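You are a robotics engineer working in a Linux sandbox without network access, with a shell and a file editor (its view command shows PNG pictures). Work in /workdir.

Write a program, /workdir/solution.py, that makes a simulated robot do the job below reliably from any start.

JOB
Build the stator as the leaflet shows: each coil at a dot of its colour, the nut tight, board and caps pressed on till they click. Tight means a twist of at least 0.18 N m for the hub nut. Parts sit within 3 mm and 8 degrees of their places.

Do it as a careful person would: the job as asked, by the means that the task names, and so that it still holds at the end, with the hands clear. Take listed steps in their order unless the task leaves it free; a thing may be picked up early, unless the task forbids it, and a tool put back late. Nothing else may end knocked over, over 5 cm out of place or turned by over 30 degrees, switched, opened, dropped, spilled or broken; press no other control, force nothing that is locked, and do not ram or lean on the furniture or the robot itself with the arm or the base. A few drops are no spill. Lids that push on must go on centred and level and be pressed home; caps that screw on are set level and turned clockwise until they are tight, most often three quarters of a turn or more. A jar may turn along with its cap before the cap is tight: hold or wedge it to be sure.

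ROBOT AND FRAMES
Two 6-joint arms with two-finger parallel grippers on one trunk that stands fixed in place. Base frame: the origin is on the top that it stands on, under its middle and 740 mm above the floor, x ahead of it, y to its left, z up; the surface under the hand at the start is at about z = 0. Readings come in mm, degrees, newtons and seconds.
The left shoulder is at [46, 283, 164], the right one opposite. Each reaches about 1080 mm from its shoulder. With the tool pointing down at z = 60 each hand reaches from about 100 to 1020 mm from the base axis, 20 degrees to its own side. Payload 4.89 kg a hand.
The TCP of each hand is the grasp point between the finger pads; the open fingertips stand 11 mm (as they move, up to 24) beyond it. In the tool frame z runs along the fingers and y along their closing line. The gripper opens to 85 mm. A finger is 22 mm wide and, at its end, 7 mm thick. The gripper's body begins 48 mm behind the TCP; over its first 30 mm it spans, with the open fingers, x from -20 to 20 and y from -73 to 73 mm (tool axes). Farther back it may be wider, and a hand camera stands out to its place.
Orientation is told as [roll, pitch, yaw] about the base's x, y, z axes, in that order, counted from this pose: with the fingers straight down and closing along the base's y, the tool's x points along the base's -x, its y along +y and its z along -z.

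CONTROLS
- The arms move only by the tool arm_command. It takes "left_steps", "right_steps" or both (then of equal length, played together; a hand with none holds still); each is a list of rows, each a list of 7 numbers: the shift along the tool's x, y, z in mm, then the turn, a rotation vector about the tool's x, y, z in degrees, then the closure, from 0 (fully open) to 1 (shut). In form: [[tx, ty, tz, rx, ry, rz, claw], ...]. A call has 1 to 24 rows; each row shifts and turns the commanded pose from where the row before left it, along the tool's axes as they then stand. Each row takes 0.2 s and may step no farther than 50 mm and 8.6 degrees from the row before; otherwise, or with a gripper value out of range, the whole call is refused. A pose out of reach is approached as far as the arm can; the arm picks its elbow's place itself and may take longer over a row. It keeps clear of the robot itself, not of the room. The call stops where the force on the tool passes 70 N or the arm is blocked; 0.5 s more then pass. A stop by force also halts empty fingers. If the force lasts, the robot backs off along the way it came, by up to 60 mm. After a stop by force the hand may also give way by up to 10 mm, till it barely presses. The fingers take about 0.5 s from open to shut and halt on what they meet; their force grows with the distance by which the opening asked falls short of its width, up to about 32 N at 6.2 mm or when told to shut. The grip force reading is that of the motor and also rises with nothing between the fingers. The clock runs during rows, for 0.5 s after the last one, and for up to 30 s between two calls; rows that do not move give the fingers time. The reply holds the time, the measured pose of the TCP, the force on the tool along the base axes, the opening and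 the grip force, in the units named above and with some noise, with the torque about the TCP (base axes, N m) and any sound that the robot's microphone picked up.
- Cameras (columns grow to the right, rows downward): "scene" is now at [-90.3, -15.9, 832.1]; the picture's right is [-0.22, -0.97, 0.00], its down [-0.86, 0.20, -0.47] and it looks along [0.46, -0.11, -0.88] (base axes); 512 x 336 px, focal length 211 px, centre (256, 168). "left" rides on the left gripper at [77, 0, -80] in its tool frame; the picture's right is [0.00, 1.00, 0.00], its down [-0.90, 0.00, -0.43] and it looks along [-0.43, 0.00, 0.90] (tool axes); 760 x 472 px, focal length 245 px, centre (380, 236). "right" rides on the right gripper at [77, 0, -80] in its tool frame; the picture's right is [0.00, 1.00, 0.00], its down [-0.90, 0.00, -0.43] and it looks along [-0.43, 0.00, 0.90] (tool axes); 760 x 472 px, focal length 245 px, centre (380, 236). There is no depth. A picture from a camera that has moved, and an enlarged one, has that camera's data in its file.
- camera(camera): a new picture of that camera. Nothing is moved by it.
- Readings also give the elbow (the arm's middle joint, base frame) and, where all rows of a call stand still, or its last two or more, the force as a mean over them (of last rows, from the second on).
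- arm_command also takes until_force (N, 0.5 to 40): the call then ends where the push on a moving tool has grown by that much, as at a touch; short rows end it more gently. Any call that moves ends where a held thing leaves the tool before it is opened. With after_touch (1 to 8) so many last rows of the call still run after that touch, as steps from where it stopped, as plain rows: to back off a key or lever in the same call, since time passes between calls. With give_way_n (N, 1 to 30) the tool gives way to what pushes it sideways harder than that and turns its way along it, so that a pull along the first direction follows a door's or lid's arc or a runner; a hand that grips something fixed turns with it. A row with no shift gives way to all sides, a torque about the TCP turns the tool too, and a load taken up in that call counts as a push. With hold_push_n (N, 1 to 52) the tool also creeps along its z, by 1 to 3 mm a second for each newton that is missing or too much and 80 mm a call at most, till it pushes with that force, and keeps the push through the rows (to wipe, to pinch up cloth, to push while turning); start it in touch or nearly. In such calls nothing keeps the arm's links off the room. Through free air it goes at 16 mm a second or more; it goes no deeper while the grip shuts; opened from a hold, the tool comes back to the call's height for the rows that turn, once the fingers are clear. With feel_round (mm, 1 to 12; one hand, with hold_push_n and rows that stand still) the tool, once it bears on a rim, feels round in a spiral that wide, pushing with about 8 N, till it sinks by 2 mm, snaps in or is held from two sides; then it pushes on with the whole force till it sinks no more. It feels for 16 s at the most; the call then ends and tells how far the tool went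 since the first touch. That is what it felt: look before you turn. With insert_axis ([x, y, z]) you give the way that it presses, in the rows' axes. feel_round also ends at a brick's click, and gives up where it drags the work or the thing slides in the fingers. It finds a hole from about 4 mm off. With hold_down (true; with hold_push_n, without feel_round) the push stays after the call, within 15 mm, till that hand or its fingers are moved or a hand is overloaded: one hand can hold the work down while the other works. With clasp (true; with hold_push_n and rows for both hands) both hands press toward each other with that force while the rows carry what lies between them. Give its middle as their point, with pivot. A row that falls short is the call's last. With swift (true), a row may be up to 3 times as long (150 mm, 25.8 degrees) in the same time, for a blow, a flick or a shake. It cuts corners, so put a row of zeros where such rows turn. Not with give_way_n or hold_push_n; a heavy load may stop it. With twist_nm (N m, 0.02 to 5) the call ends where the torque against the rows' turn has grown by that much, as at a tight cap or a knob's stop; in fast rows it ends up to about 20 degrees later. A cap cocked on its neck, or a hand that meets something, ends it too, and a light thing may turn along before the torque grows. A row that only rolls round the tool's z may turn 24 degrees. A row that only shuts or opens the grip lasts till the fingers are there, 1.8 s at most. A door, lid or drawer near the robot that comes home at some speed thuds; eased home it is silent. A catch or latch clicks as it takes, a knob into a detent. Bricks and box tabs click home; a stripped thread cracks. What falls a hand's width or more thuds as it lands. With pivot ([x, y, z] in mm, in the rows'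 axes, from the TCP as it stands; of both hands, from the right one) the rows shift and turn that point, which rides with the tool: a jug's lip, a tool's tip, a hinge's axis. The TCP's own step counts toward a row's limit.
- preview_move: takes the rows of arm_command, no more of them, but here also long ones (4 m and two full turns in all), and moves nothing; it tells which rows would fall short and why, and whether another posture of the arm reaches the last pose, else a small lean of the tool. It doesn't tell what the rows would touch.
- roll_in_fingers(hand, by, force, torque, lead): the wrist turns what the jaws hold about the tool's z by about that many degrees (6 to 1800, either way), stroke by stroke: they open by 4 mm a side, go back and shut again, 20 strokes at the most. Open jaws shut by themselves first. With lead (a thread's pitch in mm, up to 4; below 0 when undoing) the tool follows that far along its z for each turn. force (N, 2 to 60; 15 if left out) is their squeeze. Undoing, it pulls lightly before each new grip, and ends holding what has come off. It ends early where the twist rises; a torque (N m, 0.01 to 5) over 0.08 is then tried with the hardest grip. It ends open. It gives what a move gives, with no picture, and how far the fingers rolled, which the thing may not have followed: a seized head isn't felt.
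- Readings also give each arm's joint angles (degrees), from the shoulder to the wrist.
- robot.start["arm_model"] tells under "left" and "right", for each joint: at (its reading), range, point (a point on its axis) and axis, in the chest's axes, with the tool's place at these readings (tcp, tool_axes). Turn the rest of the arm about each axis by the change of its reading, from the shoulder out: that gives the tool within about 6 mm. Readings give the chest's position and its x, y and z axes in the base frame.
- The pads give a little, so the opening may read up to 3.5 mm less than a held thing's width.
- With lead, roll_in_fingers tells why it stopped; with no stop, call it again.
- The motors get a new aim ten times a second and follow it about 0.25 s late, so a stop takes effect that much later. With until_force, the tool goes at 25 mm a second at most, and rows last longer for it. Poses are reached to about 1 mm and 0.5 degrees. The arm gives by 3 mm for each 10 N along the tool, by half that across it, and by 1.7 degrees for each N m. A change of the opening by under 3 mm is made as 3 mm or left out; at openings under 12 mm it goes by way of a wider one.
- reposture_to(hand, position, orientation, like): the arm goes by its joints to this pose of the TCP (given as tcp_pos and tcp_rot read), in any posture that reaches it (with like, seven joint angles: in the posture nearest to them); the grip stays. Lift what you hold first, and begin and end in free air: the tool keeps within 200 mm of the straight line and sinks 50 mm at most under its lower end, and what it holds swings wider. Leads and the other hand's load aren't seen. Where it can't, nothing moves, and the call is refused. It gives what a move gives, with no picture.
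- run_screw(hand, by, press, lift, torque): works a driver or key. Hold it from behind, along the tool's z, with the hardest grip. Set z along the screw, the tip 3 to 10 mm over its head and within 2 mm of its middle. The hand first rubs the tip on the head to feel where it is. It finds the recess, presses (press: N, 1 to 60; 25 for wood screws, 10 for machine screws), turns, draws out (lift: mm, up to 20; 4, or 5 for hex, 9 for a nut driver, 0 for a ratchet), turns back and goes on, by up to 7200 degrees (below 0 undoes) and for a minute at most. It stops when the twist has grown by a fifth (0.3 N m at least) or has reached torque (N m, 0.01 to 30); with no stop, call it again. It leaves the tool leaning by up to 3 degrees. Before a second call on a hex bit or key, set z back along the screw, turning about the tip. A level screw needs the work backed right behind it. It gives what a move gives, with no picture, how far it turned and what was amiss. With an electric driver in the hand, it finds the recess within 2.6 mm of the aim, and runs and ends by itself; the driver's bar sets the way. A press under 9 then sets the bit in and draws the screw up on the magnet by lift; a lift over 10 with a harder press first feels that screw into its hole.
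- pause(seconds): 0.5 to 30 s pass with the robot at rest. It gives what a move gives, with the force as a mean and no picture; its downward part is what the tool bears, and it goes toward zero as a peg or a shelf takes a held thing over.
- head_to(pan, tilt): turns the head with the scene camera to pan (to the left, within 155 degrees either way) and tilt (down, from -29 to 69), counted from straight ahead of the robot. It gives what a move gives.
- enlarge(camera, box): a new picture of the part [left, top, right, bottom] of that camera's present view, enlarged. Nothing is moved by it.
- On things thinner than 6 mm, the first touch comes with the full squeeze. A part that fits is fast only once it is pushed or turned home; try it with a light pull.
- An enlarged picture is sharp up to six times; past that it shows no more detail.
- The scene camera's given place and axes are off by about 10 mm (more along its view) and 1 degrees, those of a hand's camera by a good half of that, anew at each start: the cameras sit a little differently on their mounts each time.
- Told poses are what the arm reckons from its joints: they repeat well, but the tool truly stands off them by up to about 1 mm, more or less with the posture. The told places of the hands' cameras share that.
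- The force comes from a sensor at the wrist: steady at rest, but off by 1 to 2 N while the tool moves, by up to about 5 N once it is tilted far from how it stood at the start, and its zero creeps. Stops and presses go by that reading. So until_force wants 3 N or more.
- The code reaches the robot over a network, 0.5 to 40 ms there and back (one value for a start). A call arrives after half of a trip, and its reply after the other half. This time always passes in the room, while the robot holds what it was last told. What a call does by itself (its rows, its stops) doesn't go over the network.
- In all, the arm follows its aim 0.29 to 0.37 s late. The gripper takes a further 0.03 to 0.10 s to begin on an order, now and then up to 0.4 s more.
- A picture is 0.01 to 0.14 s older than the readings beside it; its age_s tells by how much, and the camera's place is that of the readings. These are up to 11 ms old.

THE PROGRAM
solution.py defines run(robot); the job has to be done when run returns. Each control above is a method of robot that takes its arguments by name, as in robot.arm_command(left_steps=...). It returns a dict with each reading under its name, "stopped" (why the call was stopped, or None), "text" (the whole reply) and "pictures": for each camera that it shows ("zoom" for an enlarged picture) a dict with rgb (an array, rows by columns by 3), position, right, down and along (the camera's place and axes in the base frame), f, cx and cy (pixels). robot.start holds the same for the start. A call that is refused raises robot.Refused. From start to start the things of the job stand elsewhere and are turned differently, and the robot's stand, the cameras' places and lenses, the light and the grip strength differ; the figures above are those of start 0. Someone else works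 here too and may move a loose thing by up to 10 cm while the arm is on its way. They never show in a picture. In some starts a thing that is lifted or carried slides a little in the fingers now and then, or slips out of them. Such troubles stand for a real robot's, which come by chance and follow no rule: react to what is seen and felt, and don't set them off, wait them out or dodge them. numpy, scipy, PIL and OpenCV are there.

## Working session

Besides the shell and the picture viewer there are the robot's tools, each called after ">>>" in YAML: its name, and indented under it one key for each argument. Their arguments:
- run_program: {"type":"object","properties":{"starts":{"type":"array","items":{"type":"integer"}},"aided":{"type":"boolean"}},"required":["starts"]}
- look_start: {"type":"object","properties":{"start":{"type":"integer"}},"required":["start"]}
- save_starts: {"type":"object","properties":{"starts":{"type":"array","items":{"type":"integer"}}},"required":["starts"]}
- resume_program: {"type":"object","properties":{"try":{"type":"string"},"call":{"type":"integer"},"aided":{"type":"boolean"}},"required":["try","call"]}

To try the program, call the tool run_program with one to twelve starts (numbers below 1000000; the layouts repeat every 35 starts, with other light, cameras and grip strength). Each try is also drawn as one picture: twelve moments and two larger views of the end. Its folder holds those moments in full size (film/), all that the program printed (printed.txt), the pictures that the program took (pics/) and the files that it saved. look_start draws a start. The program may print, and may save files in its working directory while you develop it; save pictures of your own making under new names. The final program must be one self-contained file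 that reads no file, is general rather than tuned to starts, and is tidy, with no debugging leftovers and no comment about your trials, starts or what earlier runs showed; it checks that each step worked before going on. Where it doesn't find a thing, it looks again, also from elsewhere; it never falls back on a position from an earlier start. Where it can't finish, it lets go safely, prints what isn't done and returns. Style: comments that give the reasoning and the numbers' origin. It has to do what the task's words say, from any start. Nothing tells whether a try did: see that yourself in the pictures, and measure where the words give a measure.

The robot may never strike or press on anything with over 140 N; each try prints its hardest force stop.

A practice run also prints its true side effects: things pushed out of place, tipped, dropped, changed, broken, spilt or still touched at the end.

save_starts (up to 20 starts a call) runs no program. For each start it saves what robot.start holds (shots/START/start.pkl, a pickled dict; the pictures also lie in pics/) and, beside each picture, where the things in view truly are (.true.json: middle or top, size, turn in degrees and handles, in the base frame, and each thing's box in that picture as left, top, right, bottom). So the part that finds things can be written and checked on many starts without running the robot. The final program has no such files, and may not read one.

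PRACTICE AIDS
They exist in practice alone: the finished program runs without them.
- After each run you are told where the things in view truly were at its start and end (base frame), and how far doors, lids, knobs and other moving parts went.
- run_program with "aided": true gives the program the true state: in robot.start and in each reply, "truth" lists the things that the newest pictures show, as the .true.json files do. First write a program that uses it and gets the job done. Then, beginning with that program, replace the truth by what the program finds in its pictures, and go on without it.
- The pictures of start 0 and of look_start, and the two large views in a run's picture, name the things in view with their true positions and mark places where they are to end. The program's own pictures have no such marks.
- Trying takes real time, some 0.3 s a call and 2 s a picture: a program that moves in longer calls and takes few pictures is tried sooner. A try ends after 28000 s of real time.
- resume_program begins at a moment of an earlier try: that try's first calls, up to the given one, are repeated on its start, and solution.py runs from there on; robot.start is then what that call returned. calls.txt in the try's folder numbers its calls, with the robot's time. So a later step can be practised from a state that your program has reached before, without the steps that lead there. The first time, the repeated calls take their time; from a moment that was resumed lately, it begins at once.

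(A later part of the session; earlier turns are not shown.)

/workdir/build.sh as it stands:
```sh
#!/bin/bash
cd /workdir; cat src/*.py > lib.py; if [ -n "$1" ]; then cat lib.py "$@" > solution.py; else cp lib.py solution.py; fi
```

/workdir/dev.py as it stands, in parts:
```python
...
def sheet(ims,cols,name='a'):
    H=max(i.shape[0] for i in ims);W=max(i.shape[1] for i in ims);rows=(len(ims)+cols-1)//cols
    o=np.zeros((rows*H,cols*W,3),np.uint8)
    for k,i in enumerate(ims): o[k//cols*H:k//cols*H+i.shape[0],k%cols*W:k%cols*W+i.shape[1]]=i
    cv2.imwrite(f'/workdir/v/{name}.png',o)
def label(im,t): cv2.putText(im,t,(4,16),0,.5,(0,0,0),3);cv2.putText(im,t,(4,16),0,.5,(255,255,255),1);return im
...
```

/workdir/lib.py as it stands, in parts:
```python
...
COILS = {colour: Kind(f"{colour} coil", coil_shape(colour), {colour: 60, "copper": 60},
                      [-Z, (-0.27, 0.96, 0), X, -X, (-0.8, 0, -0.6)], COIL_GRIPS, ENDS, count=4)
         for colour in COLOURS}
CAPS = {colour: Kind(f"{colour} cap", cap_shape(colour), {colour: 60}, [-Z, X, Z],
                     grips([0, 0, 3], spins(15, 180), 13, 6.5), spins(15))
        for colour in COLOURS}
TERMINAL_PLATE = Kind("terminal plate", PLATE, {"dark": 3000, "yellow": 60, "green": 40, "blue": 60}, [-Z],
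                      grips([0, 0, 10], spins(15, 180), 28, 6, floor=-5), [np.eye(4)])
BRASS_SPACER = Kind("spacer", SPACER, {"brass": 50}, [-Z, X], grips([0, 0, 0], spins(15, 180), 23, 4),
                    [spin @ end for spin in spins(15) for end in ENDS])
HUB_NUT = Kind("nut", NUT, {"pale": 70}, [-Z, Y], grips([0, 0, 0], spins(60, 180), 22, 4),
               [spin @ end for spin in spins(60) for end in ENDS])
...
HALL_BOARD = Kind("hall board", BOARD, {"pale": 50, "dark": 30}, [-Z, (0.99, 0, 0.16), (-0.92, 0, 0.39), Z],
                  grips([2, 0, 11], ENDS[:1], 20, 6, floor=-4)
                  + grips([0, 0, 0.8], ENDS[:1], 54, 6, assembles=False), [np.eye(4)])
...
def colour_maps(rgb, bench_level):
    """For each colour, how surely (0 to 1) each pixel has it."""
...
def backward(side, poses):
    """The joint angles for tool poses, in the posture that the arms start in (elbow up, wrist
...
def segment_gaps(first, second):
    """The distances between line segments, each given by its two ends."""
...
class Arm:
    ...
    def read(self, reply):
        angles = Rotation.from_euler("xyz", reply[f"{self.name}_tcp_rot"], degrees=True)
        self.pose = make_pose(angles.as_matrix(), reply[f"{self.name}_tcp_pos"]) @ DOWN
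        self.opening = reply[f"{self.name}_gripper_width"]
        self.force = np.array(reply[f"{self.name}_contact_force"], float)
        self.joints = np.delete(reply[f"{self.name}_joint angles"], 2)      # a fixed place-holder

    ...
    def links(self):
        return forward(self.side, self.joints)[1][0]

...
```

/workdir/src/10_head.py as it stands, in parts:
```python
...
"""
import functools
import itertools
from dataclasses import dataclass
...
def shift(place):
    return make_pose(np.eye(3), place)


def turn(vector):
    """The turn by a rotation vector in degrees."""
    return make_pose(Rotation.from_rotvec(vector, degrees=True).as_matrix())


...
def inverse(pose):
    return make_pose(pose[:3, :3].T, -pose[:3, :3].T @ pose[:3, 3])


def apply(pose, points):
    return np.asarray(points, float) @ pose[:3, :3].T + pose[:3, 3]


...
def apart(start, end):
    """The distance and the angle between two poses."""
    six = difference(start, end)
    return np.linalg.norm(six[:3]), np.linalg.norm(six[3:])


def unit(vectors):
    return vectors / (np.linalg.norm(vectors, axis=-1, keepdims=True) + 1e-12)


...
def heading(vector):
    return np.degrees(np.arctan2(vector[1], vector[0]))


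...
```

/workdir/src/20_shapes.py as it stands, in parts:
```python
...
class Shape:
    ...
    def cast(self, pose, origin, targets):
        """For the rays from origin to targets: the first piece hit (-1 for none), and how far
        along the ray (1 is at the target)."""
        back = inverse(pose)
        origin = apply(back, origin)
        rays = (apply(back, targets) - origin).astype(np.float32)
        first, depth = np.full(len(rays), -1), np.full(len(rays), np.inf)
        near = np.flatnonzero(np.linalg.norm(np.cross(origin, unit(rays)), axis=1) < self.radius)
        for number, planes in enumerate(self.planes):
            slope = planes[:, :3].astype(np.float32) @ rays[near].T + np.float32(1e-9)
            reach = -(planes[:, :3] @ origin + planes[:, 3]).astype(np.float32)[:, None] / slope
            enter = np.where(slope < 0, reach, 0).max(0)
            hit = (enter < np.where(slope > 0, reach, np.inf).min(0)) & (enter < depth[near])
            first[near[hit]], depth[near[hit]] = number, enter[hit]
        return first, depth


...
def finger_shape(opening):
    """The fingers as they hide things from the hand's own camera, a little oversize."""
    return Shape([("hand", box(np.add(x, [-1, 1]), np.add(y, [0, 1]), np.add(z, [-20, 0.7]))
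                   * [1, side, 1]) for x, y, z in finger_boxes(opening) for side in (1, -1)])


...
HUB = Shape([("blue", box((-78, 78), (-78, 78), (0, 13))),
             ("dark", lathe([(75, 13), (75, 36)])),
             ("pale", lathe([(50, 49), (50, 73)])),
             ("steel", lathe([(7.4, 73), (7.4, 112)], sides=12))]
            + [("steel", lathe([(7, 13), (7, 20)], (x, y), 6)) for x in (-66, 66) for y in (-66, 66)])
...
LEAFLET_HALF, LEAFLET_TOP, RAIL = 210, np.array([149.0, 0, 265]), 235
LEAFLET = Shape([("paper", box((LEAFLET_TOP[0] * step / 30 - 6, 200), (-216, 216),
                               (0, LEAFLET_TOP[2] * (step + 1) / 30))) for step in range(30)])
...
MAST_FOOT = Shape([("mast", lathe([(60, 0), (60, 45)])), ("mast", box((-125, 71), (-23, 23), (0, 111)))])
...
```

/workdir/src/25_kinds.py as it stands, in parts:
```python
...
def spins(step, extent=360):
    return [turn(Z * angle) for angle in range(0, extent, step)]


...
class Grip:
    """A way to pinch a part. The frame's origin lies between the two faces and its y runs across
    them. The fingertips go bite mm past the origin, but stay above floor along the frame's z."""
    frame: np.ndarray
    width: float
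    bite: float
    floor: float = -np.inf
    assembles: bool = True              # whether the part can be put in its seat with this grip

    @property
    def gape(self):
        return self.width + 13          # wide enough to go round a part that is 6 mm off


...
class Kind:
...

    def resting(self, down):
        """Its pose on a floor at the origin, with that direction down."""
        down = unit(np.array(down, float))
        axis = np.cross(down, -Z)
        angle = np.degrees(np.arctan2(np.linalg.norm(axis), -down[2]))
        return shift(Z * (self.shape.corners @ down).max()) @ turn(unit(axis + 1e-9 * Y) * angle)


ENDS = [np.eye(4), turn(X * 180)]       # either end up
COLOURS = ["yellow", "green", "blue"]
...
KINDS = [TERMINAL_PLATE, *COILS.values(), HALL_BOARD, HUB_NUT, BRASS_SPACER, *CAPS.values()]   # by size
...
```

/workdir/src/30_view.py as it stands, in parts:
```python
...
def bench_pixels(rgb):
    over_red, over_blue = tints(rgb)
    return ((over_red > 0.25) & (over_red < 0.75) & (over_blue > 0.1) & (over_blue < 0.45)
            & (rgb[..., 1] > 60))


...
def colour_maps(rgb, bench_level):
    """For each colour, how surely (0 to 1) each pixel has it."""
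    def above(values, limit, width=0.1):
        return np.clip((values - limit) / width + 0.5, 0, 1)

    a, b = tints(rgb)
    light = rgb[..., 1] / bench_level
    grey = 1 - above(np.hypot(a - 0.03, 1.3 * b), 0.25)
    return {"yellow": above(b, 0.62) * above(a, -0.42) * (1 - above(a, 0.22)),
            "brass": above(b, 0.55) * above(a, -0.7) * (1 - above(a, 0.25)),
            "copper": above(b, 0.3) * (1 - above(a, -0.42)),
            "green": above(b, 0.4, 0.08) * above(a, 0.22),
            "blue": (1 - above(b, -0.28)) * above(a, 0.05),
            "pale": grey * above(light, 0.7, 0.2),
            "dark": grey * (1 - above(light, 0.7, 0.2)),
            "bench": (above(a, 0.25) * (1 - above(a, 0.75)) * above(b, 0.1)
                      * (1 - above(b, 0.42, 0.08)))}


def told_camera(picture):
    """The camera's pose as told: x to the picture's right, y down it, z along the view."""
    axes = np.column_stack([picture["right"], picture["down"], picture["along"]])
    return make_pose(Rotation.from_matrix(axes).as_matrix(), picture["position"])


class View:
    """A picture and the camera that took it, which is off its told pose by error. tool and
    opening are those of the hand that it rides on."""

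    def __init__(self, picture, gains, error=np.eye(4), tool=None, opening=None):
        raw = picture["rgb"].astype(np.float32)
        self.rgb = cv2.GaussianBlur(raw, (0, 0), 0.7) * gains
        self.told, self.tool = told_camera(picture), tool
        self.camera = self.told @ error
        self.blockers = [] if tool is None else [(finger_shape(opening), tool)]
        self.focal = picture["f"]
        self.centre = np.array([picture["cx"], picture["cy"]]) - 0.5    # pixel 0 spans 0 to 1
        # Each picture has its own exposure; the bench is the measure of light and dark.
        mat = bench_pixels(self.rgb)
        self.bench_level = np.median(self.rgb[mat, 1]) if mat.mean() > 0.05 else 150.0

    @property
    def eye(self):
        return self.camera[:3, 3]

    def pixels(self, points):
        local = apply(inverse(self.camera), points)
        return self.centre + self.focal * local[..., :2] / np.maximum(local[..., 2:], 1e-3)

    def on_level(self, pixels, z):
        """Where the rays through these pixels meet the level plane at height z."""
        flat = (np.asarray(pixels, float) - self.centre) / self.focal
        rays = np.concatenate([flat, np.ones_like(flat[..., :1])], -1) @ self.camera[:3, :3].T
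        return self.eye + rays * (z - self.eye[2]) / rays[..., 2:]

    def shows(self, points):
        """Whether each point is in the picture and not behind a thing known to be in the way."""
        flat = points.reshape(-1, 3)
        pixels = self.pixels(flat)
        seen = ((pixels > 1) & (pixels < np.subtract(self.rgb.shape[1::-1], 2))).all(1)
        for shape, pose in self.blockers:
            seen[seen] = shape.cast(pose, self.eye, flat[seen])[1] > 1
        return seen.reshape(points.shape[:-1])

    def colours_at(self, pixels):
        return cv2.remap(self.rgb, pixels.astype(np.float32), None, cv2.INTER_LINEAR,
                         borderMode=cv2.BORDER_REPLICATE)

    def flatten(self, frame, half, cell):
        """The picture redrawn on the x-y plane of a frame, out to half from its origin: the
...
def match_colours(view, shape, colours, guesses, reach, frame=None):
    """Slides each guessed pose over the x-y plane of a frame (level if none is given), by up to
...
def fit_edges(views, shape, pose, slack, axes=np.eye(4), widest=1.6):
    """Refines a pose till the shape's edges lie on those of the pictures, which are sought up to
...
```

View /workdir/v/a.png

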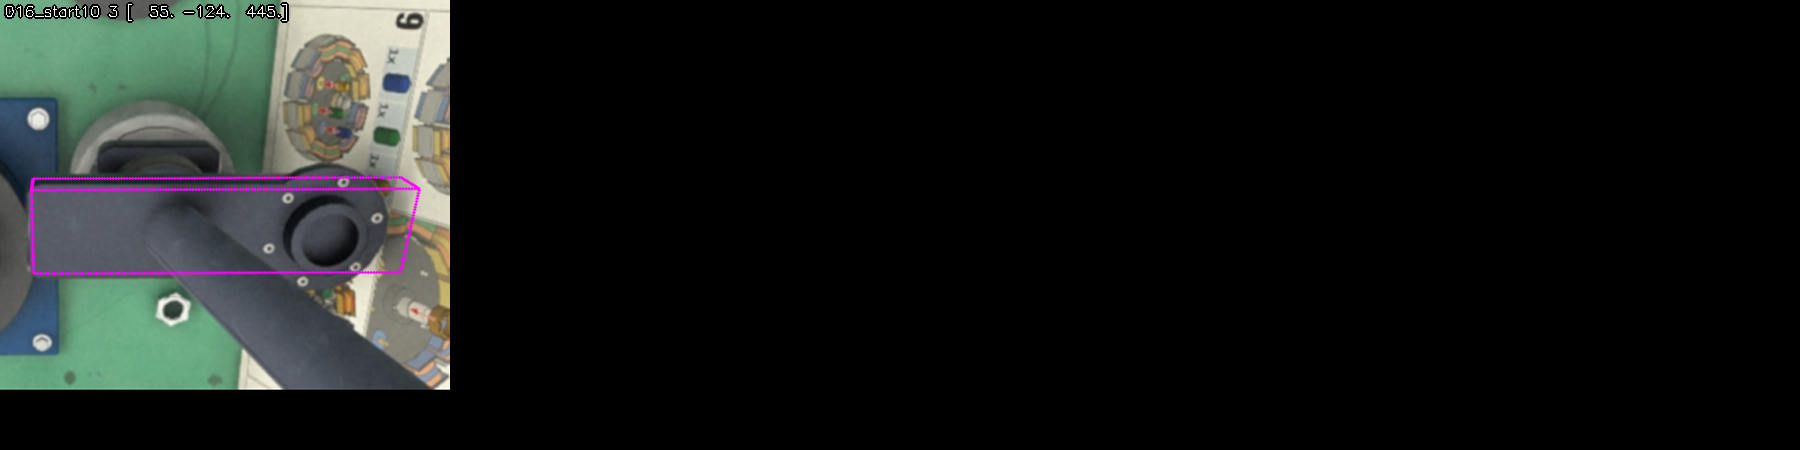

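```bash
cd /workdir && python - <<'EOF'
import re
p='src/30_view.py';s=open(p).read()
old=s[s.index('class View:'):s.index('    @property\n    def eye')]
new='''class View:
    """A picture and the camera that took it, which is off its told pose by error. blockers lists
    the things, as (shape, pose), that may hide what is sought."""

    def __init__(self, picture, gains, error=np.eye(4), blockers=()):
        raw = picture["rgb"].astype(np.float32)
        self.rgb = cv2.GaussianBlur(raw, (0, 0), 0.7) * gains
        self.told = told_camera(picture)
        self.camera = self.told @ error
        self.blockers = list(blockers)
        self.unmasked = np.ones(np.floor_divide(raw.shape[:2], 8) + 1, bool)    # in blocks of 8 px
        self.focal = picture["f"]
        self.centre = np.array([picture["cx"], picture["cy"]]) - 0.5    # pixel 0 spans 0 to 1
        # Each picture has its own exposure; the bench is the measure of light and dark.
        mat = bench_pixels(self.rgb)
        self.bench_level = np.median(self.rgb[mat, 1]) if mat.mean() > 0.05 else 150.0

'''
s=s.replace(old,new)
old=s[s.index('    def shows(self, points):'):s.index('    def colours_at')]
new='''    def mask(self, capsules, radii):
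        """Leaves out the parts of the picture that show the robot's links."""
        ends = self.on_level(np.indices(self.unmasked.shape)[::-1].transpose(1, 2, 0) * 8 + 4, 0)
        rays = np.stack([ends * 0 + self.eye, ends], 2)
        self.unmasked &= (segment_gaps(rays[:, :, None], capsules) > radii).all(2)

    def shows(self, points):
        """Whether each point is in the picture and not behind a thing known to be in the way."""
        flat = points.reshape(-1, 3)
        pixels = self.pixels(flat)
        seen = ((pixels > 1) & (pixels < np.subtract(self.rgb.shape[1::-1], 2))).all(1)
        seen[seen] = self.unmasked[tuple((pixels[seen, ::-1] // 8).astype(int).T)]
        for shape, pose in self.blockers:
            seen[seen] = shape.cast(pose, self.eye, flat[seen])[1] > 1
        return seen.reshape(points.shape[:-1])

    def behind(self, things):
        """The same picture with more things in the way."""
        view = copy.copy(self)
        view.blockers = self.blockers + list(things)
        return view

'''
s=s.replace(old,new)
open(p,'w').write(s)
p='src/10_head.py';s=open(p).read()
s=s.replace('import functools\n','import copy\nimport functools\n')
open(p,'w').write(s)
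p='src/20_shapes.py';s=open(p).read()
s=s.replace('''        near = np.flatnonzero(np.linalg.norm(np.cross(origin, unit(rays)), axis=1) < self.radius)
        for number, planes in enumerate(self.planes):''','''        near = np.flatnonzero(origin @ origin - (unit(rays) @ origin) ** 2 < self.radius ** 2)
        for number, planes in enumerate(self.planes if len(near) else []):''')
open(p,'w').write(s)
EOF
cat > src/37_parts.py <<'EOF'
# ---------------------------------------------------------------------------------------------
# Finding loose parts
# ---------------------------------------------------------------------------------------------

def likely_places(view, kind, around, reach):
    """Where, within reach of a place, the picture has a lone patch of the kind's colours and size."""
    cell, height = 2.0, np.ptp(kind.shape.corners[:, 2]) * 0.7
    places, maps, _ = view.flatten(shift([*around[:2], height]), reach + kind.shape.radius, cell)
    size = kind.shape.radius / cell
    window = (2 * int(size) + 1,) * 2
    enough = np.all([cv2.boxFilter(maps[colour], -1, window, normalize=False) * cell ** 2 > least
                     for colour, least in kind.marks.items()], axis=0)
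    coloured = np.minimum(sum(maps[colour] for colour in kind.marks), 1)
    patch = (cv2.GaussianBlur(coloured, (0, 0), 0.5 * size)
             - 1.5 * cv2.GaussianBlur(coloured, (0, 0), 1.5 * size))
    peaks = enough & (patch > 0.03) & (patch == cv2.dilate(patch, np.ones(window, np.uint8)))
    peaks &= np.linalg.norm(places[..., :2] - around[:2], axis=2) < reach
    return places[peaks][np.argsort(-patch[peaks])]


def recognise(view, kind, place, floor, ways):
    """The best fit of a part that rests, in one of the given ways, on a floor of that height and
    is seen toward place. Gives a score from 0 to 1 and the pose."""
    guesses = []
    for way in ways:
        poses = kind.rests[way]
        heights = apply(poses[0], kind.shape.corners)[:, 2]
        under = view.on_level(view.pixels(place), floor + heights.max() / 2) * [1, 1, 0] + floor * Z
        guesses += [shift(under) @ pose for pose in poses]
    found = match_colours(view, kind.shape, list(kind.marks), guesses, 0.35 * kind.shape.radius + 3)
    fits, tried = [(0.0, found[0][1])], []
    for overlap, pose in found:
        if overlap < max(0.7 * found[0][0], 0.2) or len(tried) == 4:
            break
        if all(kind.gap(pose, other)[1] > 40 for other in tried):
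            tried.append(pose)
            pose, share = fit_edges([view], kind.shape, pose, [2, 2, 0.3, 0.3, 0.3, 6])
            fits.append((overlap * share, pose))
    return max(fits, key=lambda fit: fit[0])
EOF
python - <<'EOF'
p='/workdir/src/25_kinds.py';s=open(p).read()
old=s[s.index('    def resting(self, down):'):s.index('ENDS = [')]
new='''    def gap(self, pose, other):
        """The distance and the angle between two poses of the part, its symmetries left aside."""
        traces = np.einsum("ij,nij->n", (inverse(pose) @ other)[:3, :3], np.array(self.likenesses)[:, :3, :3])
        return apart(pose @ self.likenesses[traces.argmax()], other)

    @functools.cached_property
    def rests(self):
        """For each way to rest, its poses on a floor at the origin, 10 degrees apart."""
        ways = []
        for down in unit(np.array(self.downs, float)):
            axis = np.cross(down, -Z)
            angle = np.degrees(np.arctan2(np.linalg.norm(axis), -down[2]))
            rest = shift(Z * (self.shape.corners @ down).max()) @ turn(unit(axis + 1e-9 * Y) * angle)
            poses = []
            for spin in spins(10):
                if all(self.gap(spin @ rest, pose)[1] > 8 for pose in poses):
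                    poses.append(spin @ rest)
            ways.append(poses)
        return ways


'''
s=s.replace(old,new)
open(p,'w').write(s)
EOF
./build.sh
cat >> dev.py <<'EOF'

def unpack(d):
    if 'blockers' in d:
        v=View(d['picture'],d['gains'],d['error'],[(finger_shape(d['opening']),d['tool'])]);v.unmasked=d['unmasked'];return v
    v=View(d['picture'],d['gains'],d['error'],[(finger_shape(d['opening']),d['tool'])])
    best=None
    for side in (1,-1):
        q=backward(side,d['tool'])
        if np.isfinite(q).all():
            best=side
    v.tool=d['tool']
    return v
EOF
cat > t3.py <<'EOF'
from dev import *
import sys
for run in sys.argv[1:]:
    S=pickle.load(open(f'runs/{run}/survey.pkl','rb'));vs=[unpack(d) for d in S['views']]
    fixed=[(HUB,S['hub']),(LEAFLET,S['leaflet']),(MAST_FOOT,np.eye(4))]
    t0=time.time()
    for kind in KINDS:
        t=time.time();out=[];tl=0
        for i,v in enumerate(vs):
            t1=time.time();pl=likely_places(v,kind,v.on_level([380,236],0),380);tl+=time.time()-t1
            for p in pl:
                if apply(inverse(S['leaflet']),p)[0]>RAIL or any(sh.cast(T,v.eye,p[None])[1][0]<np.inf for sh,T in fixed): continue
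                out.append((*recognise(v,kind,p,4*(kind.count>1),range(1+('cap' in kind.name))),i))
        out.sort(key=lambda o:-o[0]);acc=[]
        for o in out:
            if all(np.linalg.norm(o[1][:2,3]-a[1][:2,3])>20 for a in acc): acc.append(o)
        if kind.count==1: fixed.append((kind.shape,acc[0][1]))
        else:
            coils=locals().get('coils',[])+[(kind.shape,o[1]) for o in acc[:4]]
            if 'blue' in kind.name: fixed+=coils;coils=[]
        print(kind.name,len(out),f'{time.time()-t:.1f}s ({tl:.1f})',' | '.join(f'{o[1][0,3]:.0f},{o[1][1,3]:.0f},{o[1][2,3]:.0f} {heading(o[1][:3,0 if abs(o[1][2,2])>.5 else 2]):.0f} {o[0]:.2f}' for o in acc[:kind.count+1]))
    print(time.time()-t0)
EOF
python t3.py 015_start0 016_start10 016_start18 016_start32
```

```text
terminal plate 2 1.6s (0.7) 401,38,0 14 0.77
yellow coil 15 4.0s (0.5) 247,45,28 -175 0.67 | 160,179,28 -176 0.65 | 309,-330,28 -177 0.51 | 235,-403,28 179 0.33 | 234,186,28 -172 0.24
green coil 9 2.7s (0.5) 234,186,28 -172 0.51 | 233,-333,28 -178 0.42 | 241,116,28 -171 0.41 | 235,-403,28 179 0.40
blue coil 9 2.6s (0.5) 173,39,28 -172 0.57 | 166,109,28 -177 0.53 | 310,-470,28 -178 0.47 | 310,-403,28 -168 0.25
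hall board 18 4.0s (0.5) 160,4,-0 89 0.11 | 133,152,0 0 0.08
nut 59 2.5s (0.4) 619,-392,6 51 0.65 | 486,-135,6 31 0.27
spacer 6 0.6s (0.4) 179,-98,6 -1 0.56 | 242,-473,6 0 0.20
yellow cap 3 0.8s (0.4) 520,-426,7 -117 0.92 | 239,-482,6 -175 0.50
green cap 2 0.7s (0.4) 509,-249,11 -0 0.89
blue cap 26 3.3s (0.4) 389,-357,6 -81 0.95 | 285,-54,7 -0 0.37
22.733341693878174
terminal plate 1 1.1s (0.6) 16,-146,0 -11 0.89
yellow coil 10 2.7s (0.5) 178,-161,28 12 0.57 | 278,189,28 33 0.56 | 282,-282,28 9 0.43 | 269,349,28 28 0.38 | 209,-297,28 11 0.13
green coil 6 1.8s (0.5) 210,-298,28 15 0.49 | 194,-230,28 13 0.44 | 342,228,28 31 0.28 | 306,288,28 29 0.28
blue coil 6 1.9s (0.5) 252,-147,28 16 0.45 | 266,-215,28 10 0.41 | 242,250,28 35 0.34 | 206,310,28 31 0.33
hall board 33 7.5s (0.5) -52,-251,0 -110 0.46 | -297,-655,0 -1 0.08
nut 103 4.6s (0.5) -24,93,6 22 0.45 | 144,351,6 0 0.18
spacer 6 0.6s (0.4) -21,308,6 -0 0.27 | 117,259,6 -0 0.19
yellow cap 3 0.8s (0.4) 118,255,7 71 0.91
green cap 2 0.7s (0.4) 37,199,6 -7 0.91
blue cap 35 5.0s (0.5) -19,186,6 77 0.80 | -296,-281,7 90 0.45
26.67578125
terminal plate 3 1.9s (0.6) 472,222,-0 -93 0.75
yellow coil 16 4.3s (0.5) 255,143,28 148 0.71 | 254,-359,28 -178 0.45 | 264,301,28 146 0.43 | 316,-213,28 -172 0.38 | 291,204,28 149 0.30
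green coil 10 2.9s (0.5) 291,204,28 149 0.50 | 328,266,28 151 0.42 | 248,-290,28 -176 0.33 | 242,-221,28 -174 0.32
blue coil 8 2.5s (0.5) 191,181,28 153 0.54 | 228,240,28 148 0.27 | 321,-281,28 -170 0.25 | 327,-351,28 -174 0.25
hall board 30 7.5s (0.5) 474,329,-0 -90 0.44 | 402,-296,-0 -58 0.13
nut 68 3.2s (0.5) 401,-298,6 28 0.65 | 330,-473,6 1 0.46
spacer 2 0.5s (0.5) 469,-340,6 0 0.18Traceback (most recent call last):
  File "/workdir/t3.py", line 17, in <module>
    if kind.count==1: fixed.append((kind.shape,acc[0][1]))
                                               ~~~^^^
IndexError: list index out of range
```

```bash
cd /workdir && cat > t5.py <<'EOF'
from dev import *
import sys
ims=[]
def crops(run,pt,half):
    S=pickle.load(open(f'runs/{run}/survey.pkl','rb'));vs=[unpack(d) for d in S['views']]
    for i,v in enumerate(vs):
        if v.shows(np.array([pt],float)).all():
            u=v.pixels(np.array(pt,float));k=150/half
            M=np.array([[k,0,150-k*u[0]],[0,k,150-k*u[1]]])
            rgb=cv2.warpAffine(v.rgb,M,(300,300),flags=cv2.INTER_CUBIC)
            m=colour_maps(np.clip(rgb,0,255),v.bench_level)
            cols=dict(brass=(0,120,160),yellow=(0,255,255),copper=(0,90,255),green=(0,255,0),blue=(255,0,0),pale=(255,255,255),dark=(70,70,70))
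            o=np.zeros((300,300,3),np.float32)
            for n,c in cols.items(): o=o*(1-m[n][...,None])+m[n][...,None]*np.array(c)
            ims.append(label(np.vstack([np.clip(rgb[:,:,::-1],0,255),o]).astype(np.uint8),f'{run} {i}'))
            return
crops('016_start18',(329,-472,6),25);crops('016_start10',(-21,308,6),25);crops('015_start0',(235,-403,28),45);crops('016_start18',(321,-281,28),45);crops('016_start18',(228,240,28),45);crops('015_start0',(487,-138,6),40)
sheet(ims,6)
EOF
python t5.py
```

```text
(no output)
```

View /workdir/v/a.png

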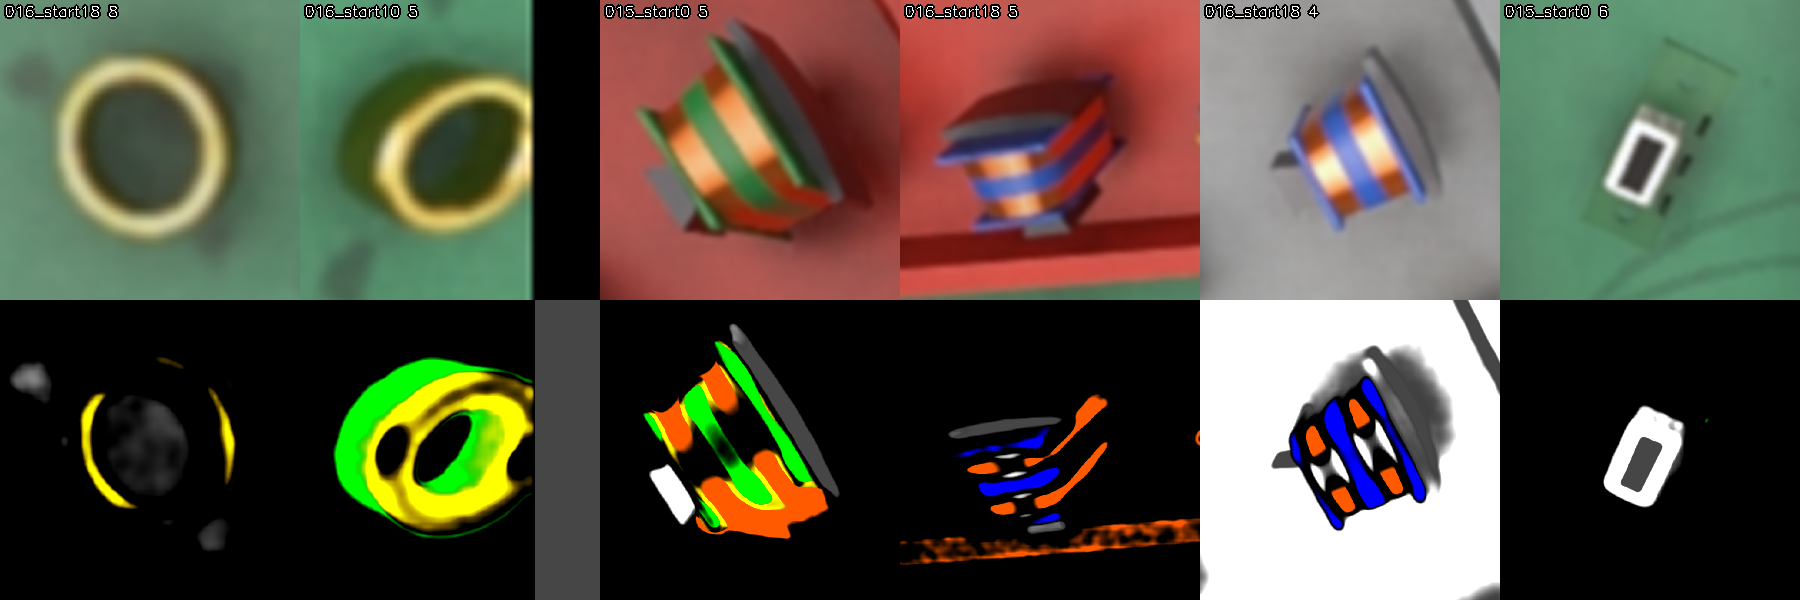

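```bash
cd /workdir && python - <<'EOF'
p='src/30_view.py';s=open(p).read()
old=s[s.index('    return {"yellow": above(b, 0.62)'):s.index('            "blue": (1 - above')]
new='''    yellowish = above(b, -2.5 * a, 0.2)
    green = above(b, 0.4, 0.08) * above(a, 0.22)
    # Metals shine: their highlights are nearly white, and brass mirrors the bench as dark green.
    return {"yellow": above(b, 0.55) * yellowish * (1 - above(a, 0.22)),
            "brass": np.maximum(above(b, 0.28) * above(a, -0.6) * (1 - above(a, 0.22)), green),
            "copper": above(b, 0.08 - 0.3 * a) * (1 - yellowish) * (1 - above(a, -0.12)),
            "green": green,
'''
s=s.replace(old,new)
open(p,'w').write(s)
p='src/37_parts.py';s=open(p).read()
s=s.replace('''    cell, height = 2.0, np.ptp(kind.shape.corners[:, 2]) * 0.7
    places, maps, _ = view.flatten(shift([*around[:2], height]), reach + kind.shape.radius, cell)
''','''    cell = 2.0
    places, maps, _ = view.flatten(shift(around), reach + kind.shape.radius, cell)
''')
open(p,'w').write(s)
EOF
./build.sh
cat > t3.py <<'EOF'
from dev import *
import sys
GROUPS=[[TERMINAL_PLATE],list(COILS.values()),[HALL_BOARD,HUB_NUT,BRASS_SPACER,*CAPS.values()]]
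for run in sys.argv[1:]:
    S=pickle.load(open(f'runs/{run}/survey.pkl','rb'));vs=[unpack(d) for d in S['views']]
    fixed=[(HUB,S['hub']),(LEAFLET,S['leaflet']),(MAST_FOOT,np.eye(4))]
    t0=time.time()
    for group in GROUPS:
        out=[];t=time.time()
        for i,v in enumerate(vs):
            vb=v.behind(fixed)
            for kind in group:
                for p in likely_places(vb,kind,v.on_level([380,236],0),380):
                    if apply(inverse(S['leaflet']),p)[0]>RAIL: continue
                    out.append((*recognise(vb,kind,p,4*(kind.count>1),range(1+('cap' in kind.name))),i,kind))
        out.sort(key=lambda o:-o[0]);acc=[];rej=[]
        for o in out:
            if all(np.linalg.norm(o[1][:2,3]-a[1][:2,3])>20 for a in acc) and sum(a[3] is o[3] for a in acc)<o[3].count: acc.append(o)
            elif not any(a[3] is o[3] and np.linalg.norm(o[1][:2,3]-a[1][:2,3])<20 for a in acc): rej.append(o)
        fixed+=[(o[3].shape,o[1]) for o in acc]
        f=lambda L:' | '.join(f'{o[3].name} {o[1][0,3]:.0f},{o[1][1,3]:.0f} {heading(o[1][:3,0 if abs(o[1][2,2])>.5 else 2]):.0f} {o[0]:.2f}' for o in L)
        print(len(out),f'{time.time()-t:.1f}s',f(acc),'\n    REJ',f(rej[:4]))
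    print(time.time()-t0)
EOF
python t3.py 015_start0 016_start10 016_start18 016_start32
```

```text
2 1.9s terminal plate 401,38 14 0.76 
    REJ 
35 12.0s yellow coil 247,45 -175 0.67 | yellow coil 162,180 -178 0.64 | blue coil 173,39 -172 0.58 | green coil 234,186 -172 0.57 | blue coil 166,109 -177 0.54 | yellow coil 307,-331 -177 0.53 | blue coil 310,-470 -178 0.48 | green coil 234,-332 -178 0.48 | green coil 241,116 -171 0.47 | green coil 236,-402 -180 0.45 | yellow coil 238,-472 178 0.38 | blue coil 311,-400 -177 0.29 
    REJ yellow coil 235,-403 179 0.35 | yellow coil 233,-333 -178 0.33 | yellow coil 236,-402 -180 0.33 | yellow coil 234,186 -172 0.32
149 25.9s blue cap 389,-357 -81 0.96 | green cap 509,-249 0 0.89 | yellow cap 520,-426 -117 0.88 | spacer 180,-99 -0 0.75 | nut 619,-392 51 0.63 | hall board 490,-138 152 0.27 
    REJ blue cap 285,-54 -0 0.56 | yellow cap 125,190 -88 0.56 | blue cap 264,-79 90 0.55 | blue cap 265,-77 -90 0.49
39.759589195251465
1 1.4s terminal plate 16,-146 -11 0.90 
    REJ 
25 8.8s yellow coil 179,-161 12 0.69 | yellow coil 278,189 33 0.68 | yellow coil 282,-282 9 0.62 | blue coil 266,-215 10 0.58 | green coil 194,-230 13 0.54 | green coil 210,-298 15 0.54 | blue coil 252,-147 16 0.48 | yellow coil 269,349 28 0.44 | blue coil 242,250 35 0.42 | green coil 342,228 31 0.39 | green coil 306,288 30 0.36 | blue coil 205,310 31 0.35 
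    REJ yellow coil 210,-298 15 0.29 | yellow coil 342,228 32 0.29 | yellow coil 194,-230 13 0.27 | yellow coil 306,288 30 0.27
207 30.9s green cap 37,199 -7 0.92 | yellow cap 118,255 71 0.88 | blue cap -19,186 77 0.80 | spacer -19,308 0 0.62 | hall board -52,-251 -110 0.47 | nut -24,93 22 0.44 
    REJ blue cap 89,-42 0 0.48 | blue cap -296,-281 90 0.45 | blue cap 208,124 180 0.42 | blue cap 71,108 -0 0.42
41.008779764175415
3 2.2s terminal plate 468,223 -92 0.70 
    REJ 
35 11.4s yellow coil 255,143 148 0.72 | yellow coil 263,299 146 0.64 | green coil 291,204 149 0.59 | blue coil 191,181 153 0.57 | yellow coil 254,-359 -178 0.45 | green coil 327,262 151 0.44 | yellow coil 314,-213 -172 0.44 | green coil 248,-290 -176 0.37 | blue coil 327,-351 -174 0.35 | green coil 242,-221 -174 0.35 | blue coil 228,240 148 0.33 | blue coil 321,-281 -172 0.32 
    REJ yellow coil 291,204 149 0.41 | yellow coil 249,-290 -176 0.31 | yellow coil 242,-219 -175 0.28 | yellow coil 242,-221 -174 0.27
168 28.2s green cap 447,-192 120 0.91 | blue cap 519,-167 -75 0.90 | yellow cap 465,-341 -70 0.89 | nut 401,-298 24 0.60 | spacer 328,-471 1 0.48 | hall board 474,330 -91 0.44 
    REJ blue cap 271,-77 -1 0.62 | blue cap 800,433 90 0.56 | blue cap 818,534 -90 0.49 | nut 330,-473 51 0.44
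41.786978244781494
1 1.5s terminal plate 29,-153 92 0.76 
    REJ 
35 11.4s yellow coil 337,-280 -20 0.72 | yellow coil 303,-126 -17 0.69 | green coil 265,-260 -15 0.59 | blue coil 374,-148 -14 0.58 | yellow coil 271,220 14 0.56 | blue coil 357,-212 -18 0.56 | yellow coil 313,370 9 0.54 | green coil 286,-191 -17 0.52 | green coil 341,233 12 0.50 | blue coil 254,286 14 0.50 | blue coil 243,358 12 0.48 | green coil 327,301 10 0.46 
    REJ yellow coil 341,233 12 0.44 | yellow coil 265,-260 -15 0.42 | yellow coil 330,304 9 0.37 | yellow coil 327,301 10 0.37
178 30.0s blue cap 96,238 -58 0.90 | green cap 72,182 -67 0.88 | yellow cap 152,219 -32 0.85 | spacer 154,380 -0 0.68 | nut -10,309 33 0.66 | hall board -56,-318 175 0.38 
    REJ blue cap -303,-526 83 0.79 | blue cap 69,107 -90 0.56 | blue cap 232,-24 179 0.48 | blue cap 230,-25 179 0.48
42.87535548210144
```

```bash
cd /workdir && python - <<'EOF'
p='src/30_view.py';s=open(p).read()
s=s.replace('''        self.unmasked = np.ones(np.floor_divide(raw.shape[:2], 8) + 1, bool)    # in blocks of 8 px
''','''        self.unmasked = np.ones(np.floor_divide(raw.shape[:2], 4) + 1, bool)    # in blocks of 4 px
''')
old=s[s.index('    def mask(self, capsules, radii):'):s.index('    def shows(self, points):')]
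s=s.replace(old,'')
s=s.replace('// 8).astype','// 4).astype')
s=s.replace('''    def colours_at(self, pixels):''','''    def without(self, things=(), capsules=()):
        """The same picture with all left out that shows these things or (ends, radius) capsules."""
        blocks = np.indices(self.unmasked.shape)[::-1].reshape(2, -1).T
        ends = self.on_level(blocks * 4 + 2, 0)
        rays = np.stack([ends * 0 + self.eye, ends], 1)
        hits = [shape.cast(pose, self.eye, ends)[0] >= 0 for shape, pose in things]
        hits += [segment_gaps(rays, axis) < radius for axis, radius in capsules]
        view = copy.copy(self)
        view.unmasked = self.unmasked & ~ndimage.binary_dilation(np.any(hits, 0).reshape(self.unmasked.shape))
        return view

    def colours_at(self, pixels):''')
open(p,'w').write(s)
p='src/37_parts.py';s=open(p).read()
old=s[s.index('def likely_places'):s.index('    size = kind.shape.radius / cell')]
new='''def likely_places(places, maps, kind):
    """Where a flattened picture has a lone patch of the kind's colours and size."""
    cell = places[1, 0, 0] - places[0, 0, 0]
'''
s=s.replace(old,new)
s=s.replace('''    peaks &= np.linalg.norm(places[..., :2] - around[:2], axis=2) < reach
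''','')
s=s.replace('''            fits.append((overlap * share, pose))''','''            fits.append((overlap * share * view.shows(apply(pose, kind.shape.points)).mean(), pose))''')
open(p,'w').write(s)
s=open('t3.py').read()
s=s.replace("vb=v.behind(fixed)","vb=v.without(fixed);pl,mp,_=vb.flatten(shift(v.on_level(v.centre,0)),400,2)").replace("likely_places(vb,kind,v.on_level([380,236],0),380)","likely_places(pl,mp,kind)")
open('t3.py','w').write(s)
EOF
./build.sh; python t3.py 015_start0 016_start18 016_start32
```

```text
2 1.6s terminal plate 401,38 14 0.77 
    REJ 
36 9.5s yellow coil 247,45 -176 0.67 | yellow coil 162,180 -178 0.64 | green coil 234,186 -172 0.58 | blue coil 173,39 -172 0.57 | yellow coil 307,-331 -177 0.54 | blue coil 166,109 -177 0.54 | green coil 234,-332 -178 0.47 | green coil 241,116 -171 0.46 | green coil 236,-402 -180 0.46 | blue coil 310,-470 -178 0.41 | blue coil 311,-400 -177 0.30 | yellow coil 238,-472 178 0.20 
    REJ yellow coil 234,-332 -178 0.34 | yellow coil 236,-402 -180 0.34 | yellow coil 233,-333 -178 0.33 | yellow coil 234,186 -172 0.32
149 14.5s blue cap 389,-357 -81 0.95 | green cap 509,-249 -0 0.89 | yellow cap 520,-426 -117 0.88 | spacer 180,-99 0 0.75 | nut 619,-392 51 0.65 | hall board 486,-136 -21 0.27 
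    REJ blue cap 285,-54 -0 0.33 | blue cap 434,-76 -90 0.28 | nut 490,-137 31 0.27 | blue cap 265,-90 -90 0.26
25.550818920135498
3 1.8s terminal plate 468,223 -92 0.60 
    REJ 
37 9.4s yellow coil 255,143 148 0.72 | yellow coil 263,299 146 0.64 | green coil 291,204 149 0.60 | blue coil 191,181 153 0.58 | yellow coil 254,-359 -178 0.45 | green coil 327,262 151 0.45 | yellow coil 316,-213 -173 0.42 | green coil 249,-291 -176 0.37 | green coil 242,-221 -174 0.36 | blue coil 327,-351 -174 0.35 | blue coil 228,240 148 0.32 | blue coil 321,-281 -172 0.32 
    REJ yellow coil 291,204 149 0.41 | yellow coil 249,-291 -176 0.31 | yellow coil 242,-219 -175 0.29 | yellow coil 242,-221 -174 0.28
169 18.5s green cap 447,-192 120 0.92 | blue cap 519,-167 -77 0.90 | yellow cap 465,-341 -70 0.89 | nut 401,-298 28 0.66 | spacer 328,-471 1 0.47 | hall board 474,330 -90 0.44 
    REJ blue cap 818,534 -90 0.50 | nut 330,-473 1 0.46 | blue cap 432,-126 -180 0.43 | blue cap 800,483 90 0.38
29.775039196014404
2 1.6s terminal plate 31,-152 93 0.78 
    REJ 
36 9.3s yellow coil 303,-126 -17 0.72 | yellow coil 337,-280 -20 0.70 | green coil 265,-260 -15 0.59 | blue coil 374,-148 -14 0.58 | yellow coil 271,220 14 0.57 | blue coil 357,-212 -18 0.55 | yellow coil 313,370 9 0.54 | green coil 286,-191 -17 0.51 | green coil 341,233 12 0.50 | blue coil 243,358 12 0.48 | blue coil 257,289 14 0.48 | green coil 327,301 10 0.45 
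    REJ yellow coil 341,233 12 0.44 | yellow coil 265,-260 -15 0.42 | yellow coil 330,304 9 0.37 | yellow coil 327,301 10 0.37
178 17.8s blue cap 96,238 -58 0.90 | green cap 72,182 -67 0.88 | yellow cap 152,219 -32 0.85 | spacer 154,380 -0 0.68 | nut -10,309 33 0.64 | hall board -56,-318 174 0.36 
    REJ blue cap -303,-526 83 0.62 | blue cap -298,-268 -0 0.42 | blue cap -297,-525 0 0.38 | blue cap -305,-391 -79 0.35
28.641010284423828
```

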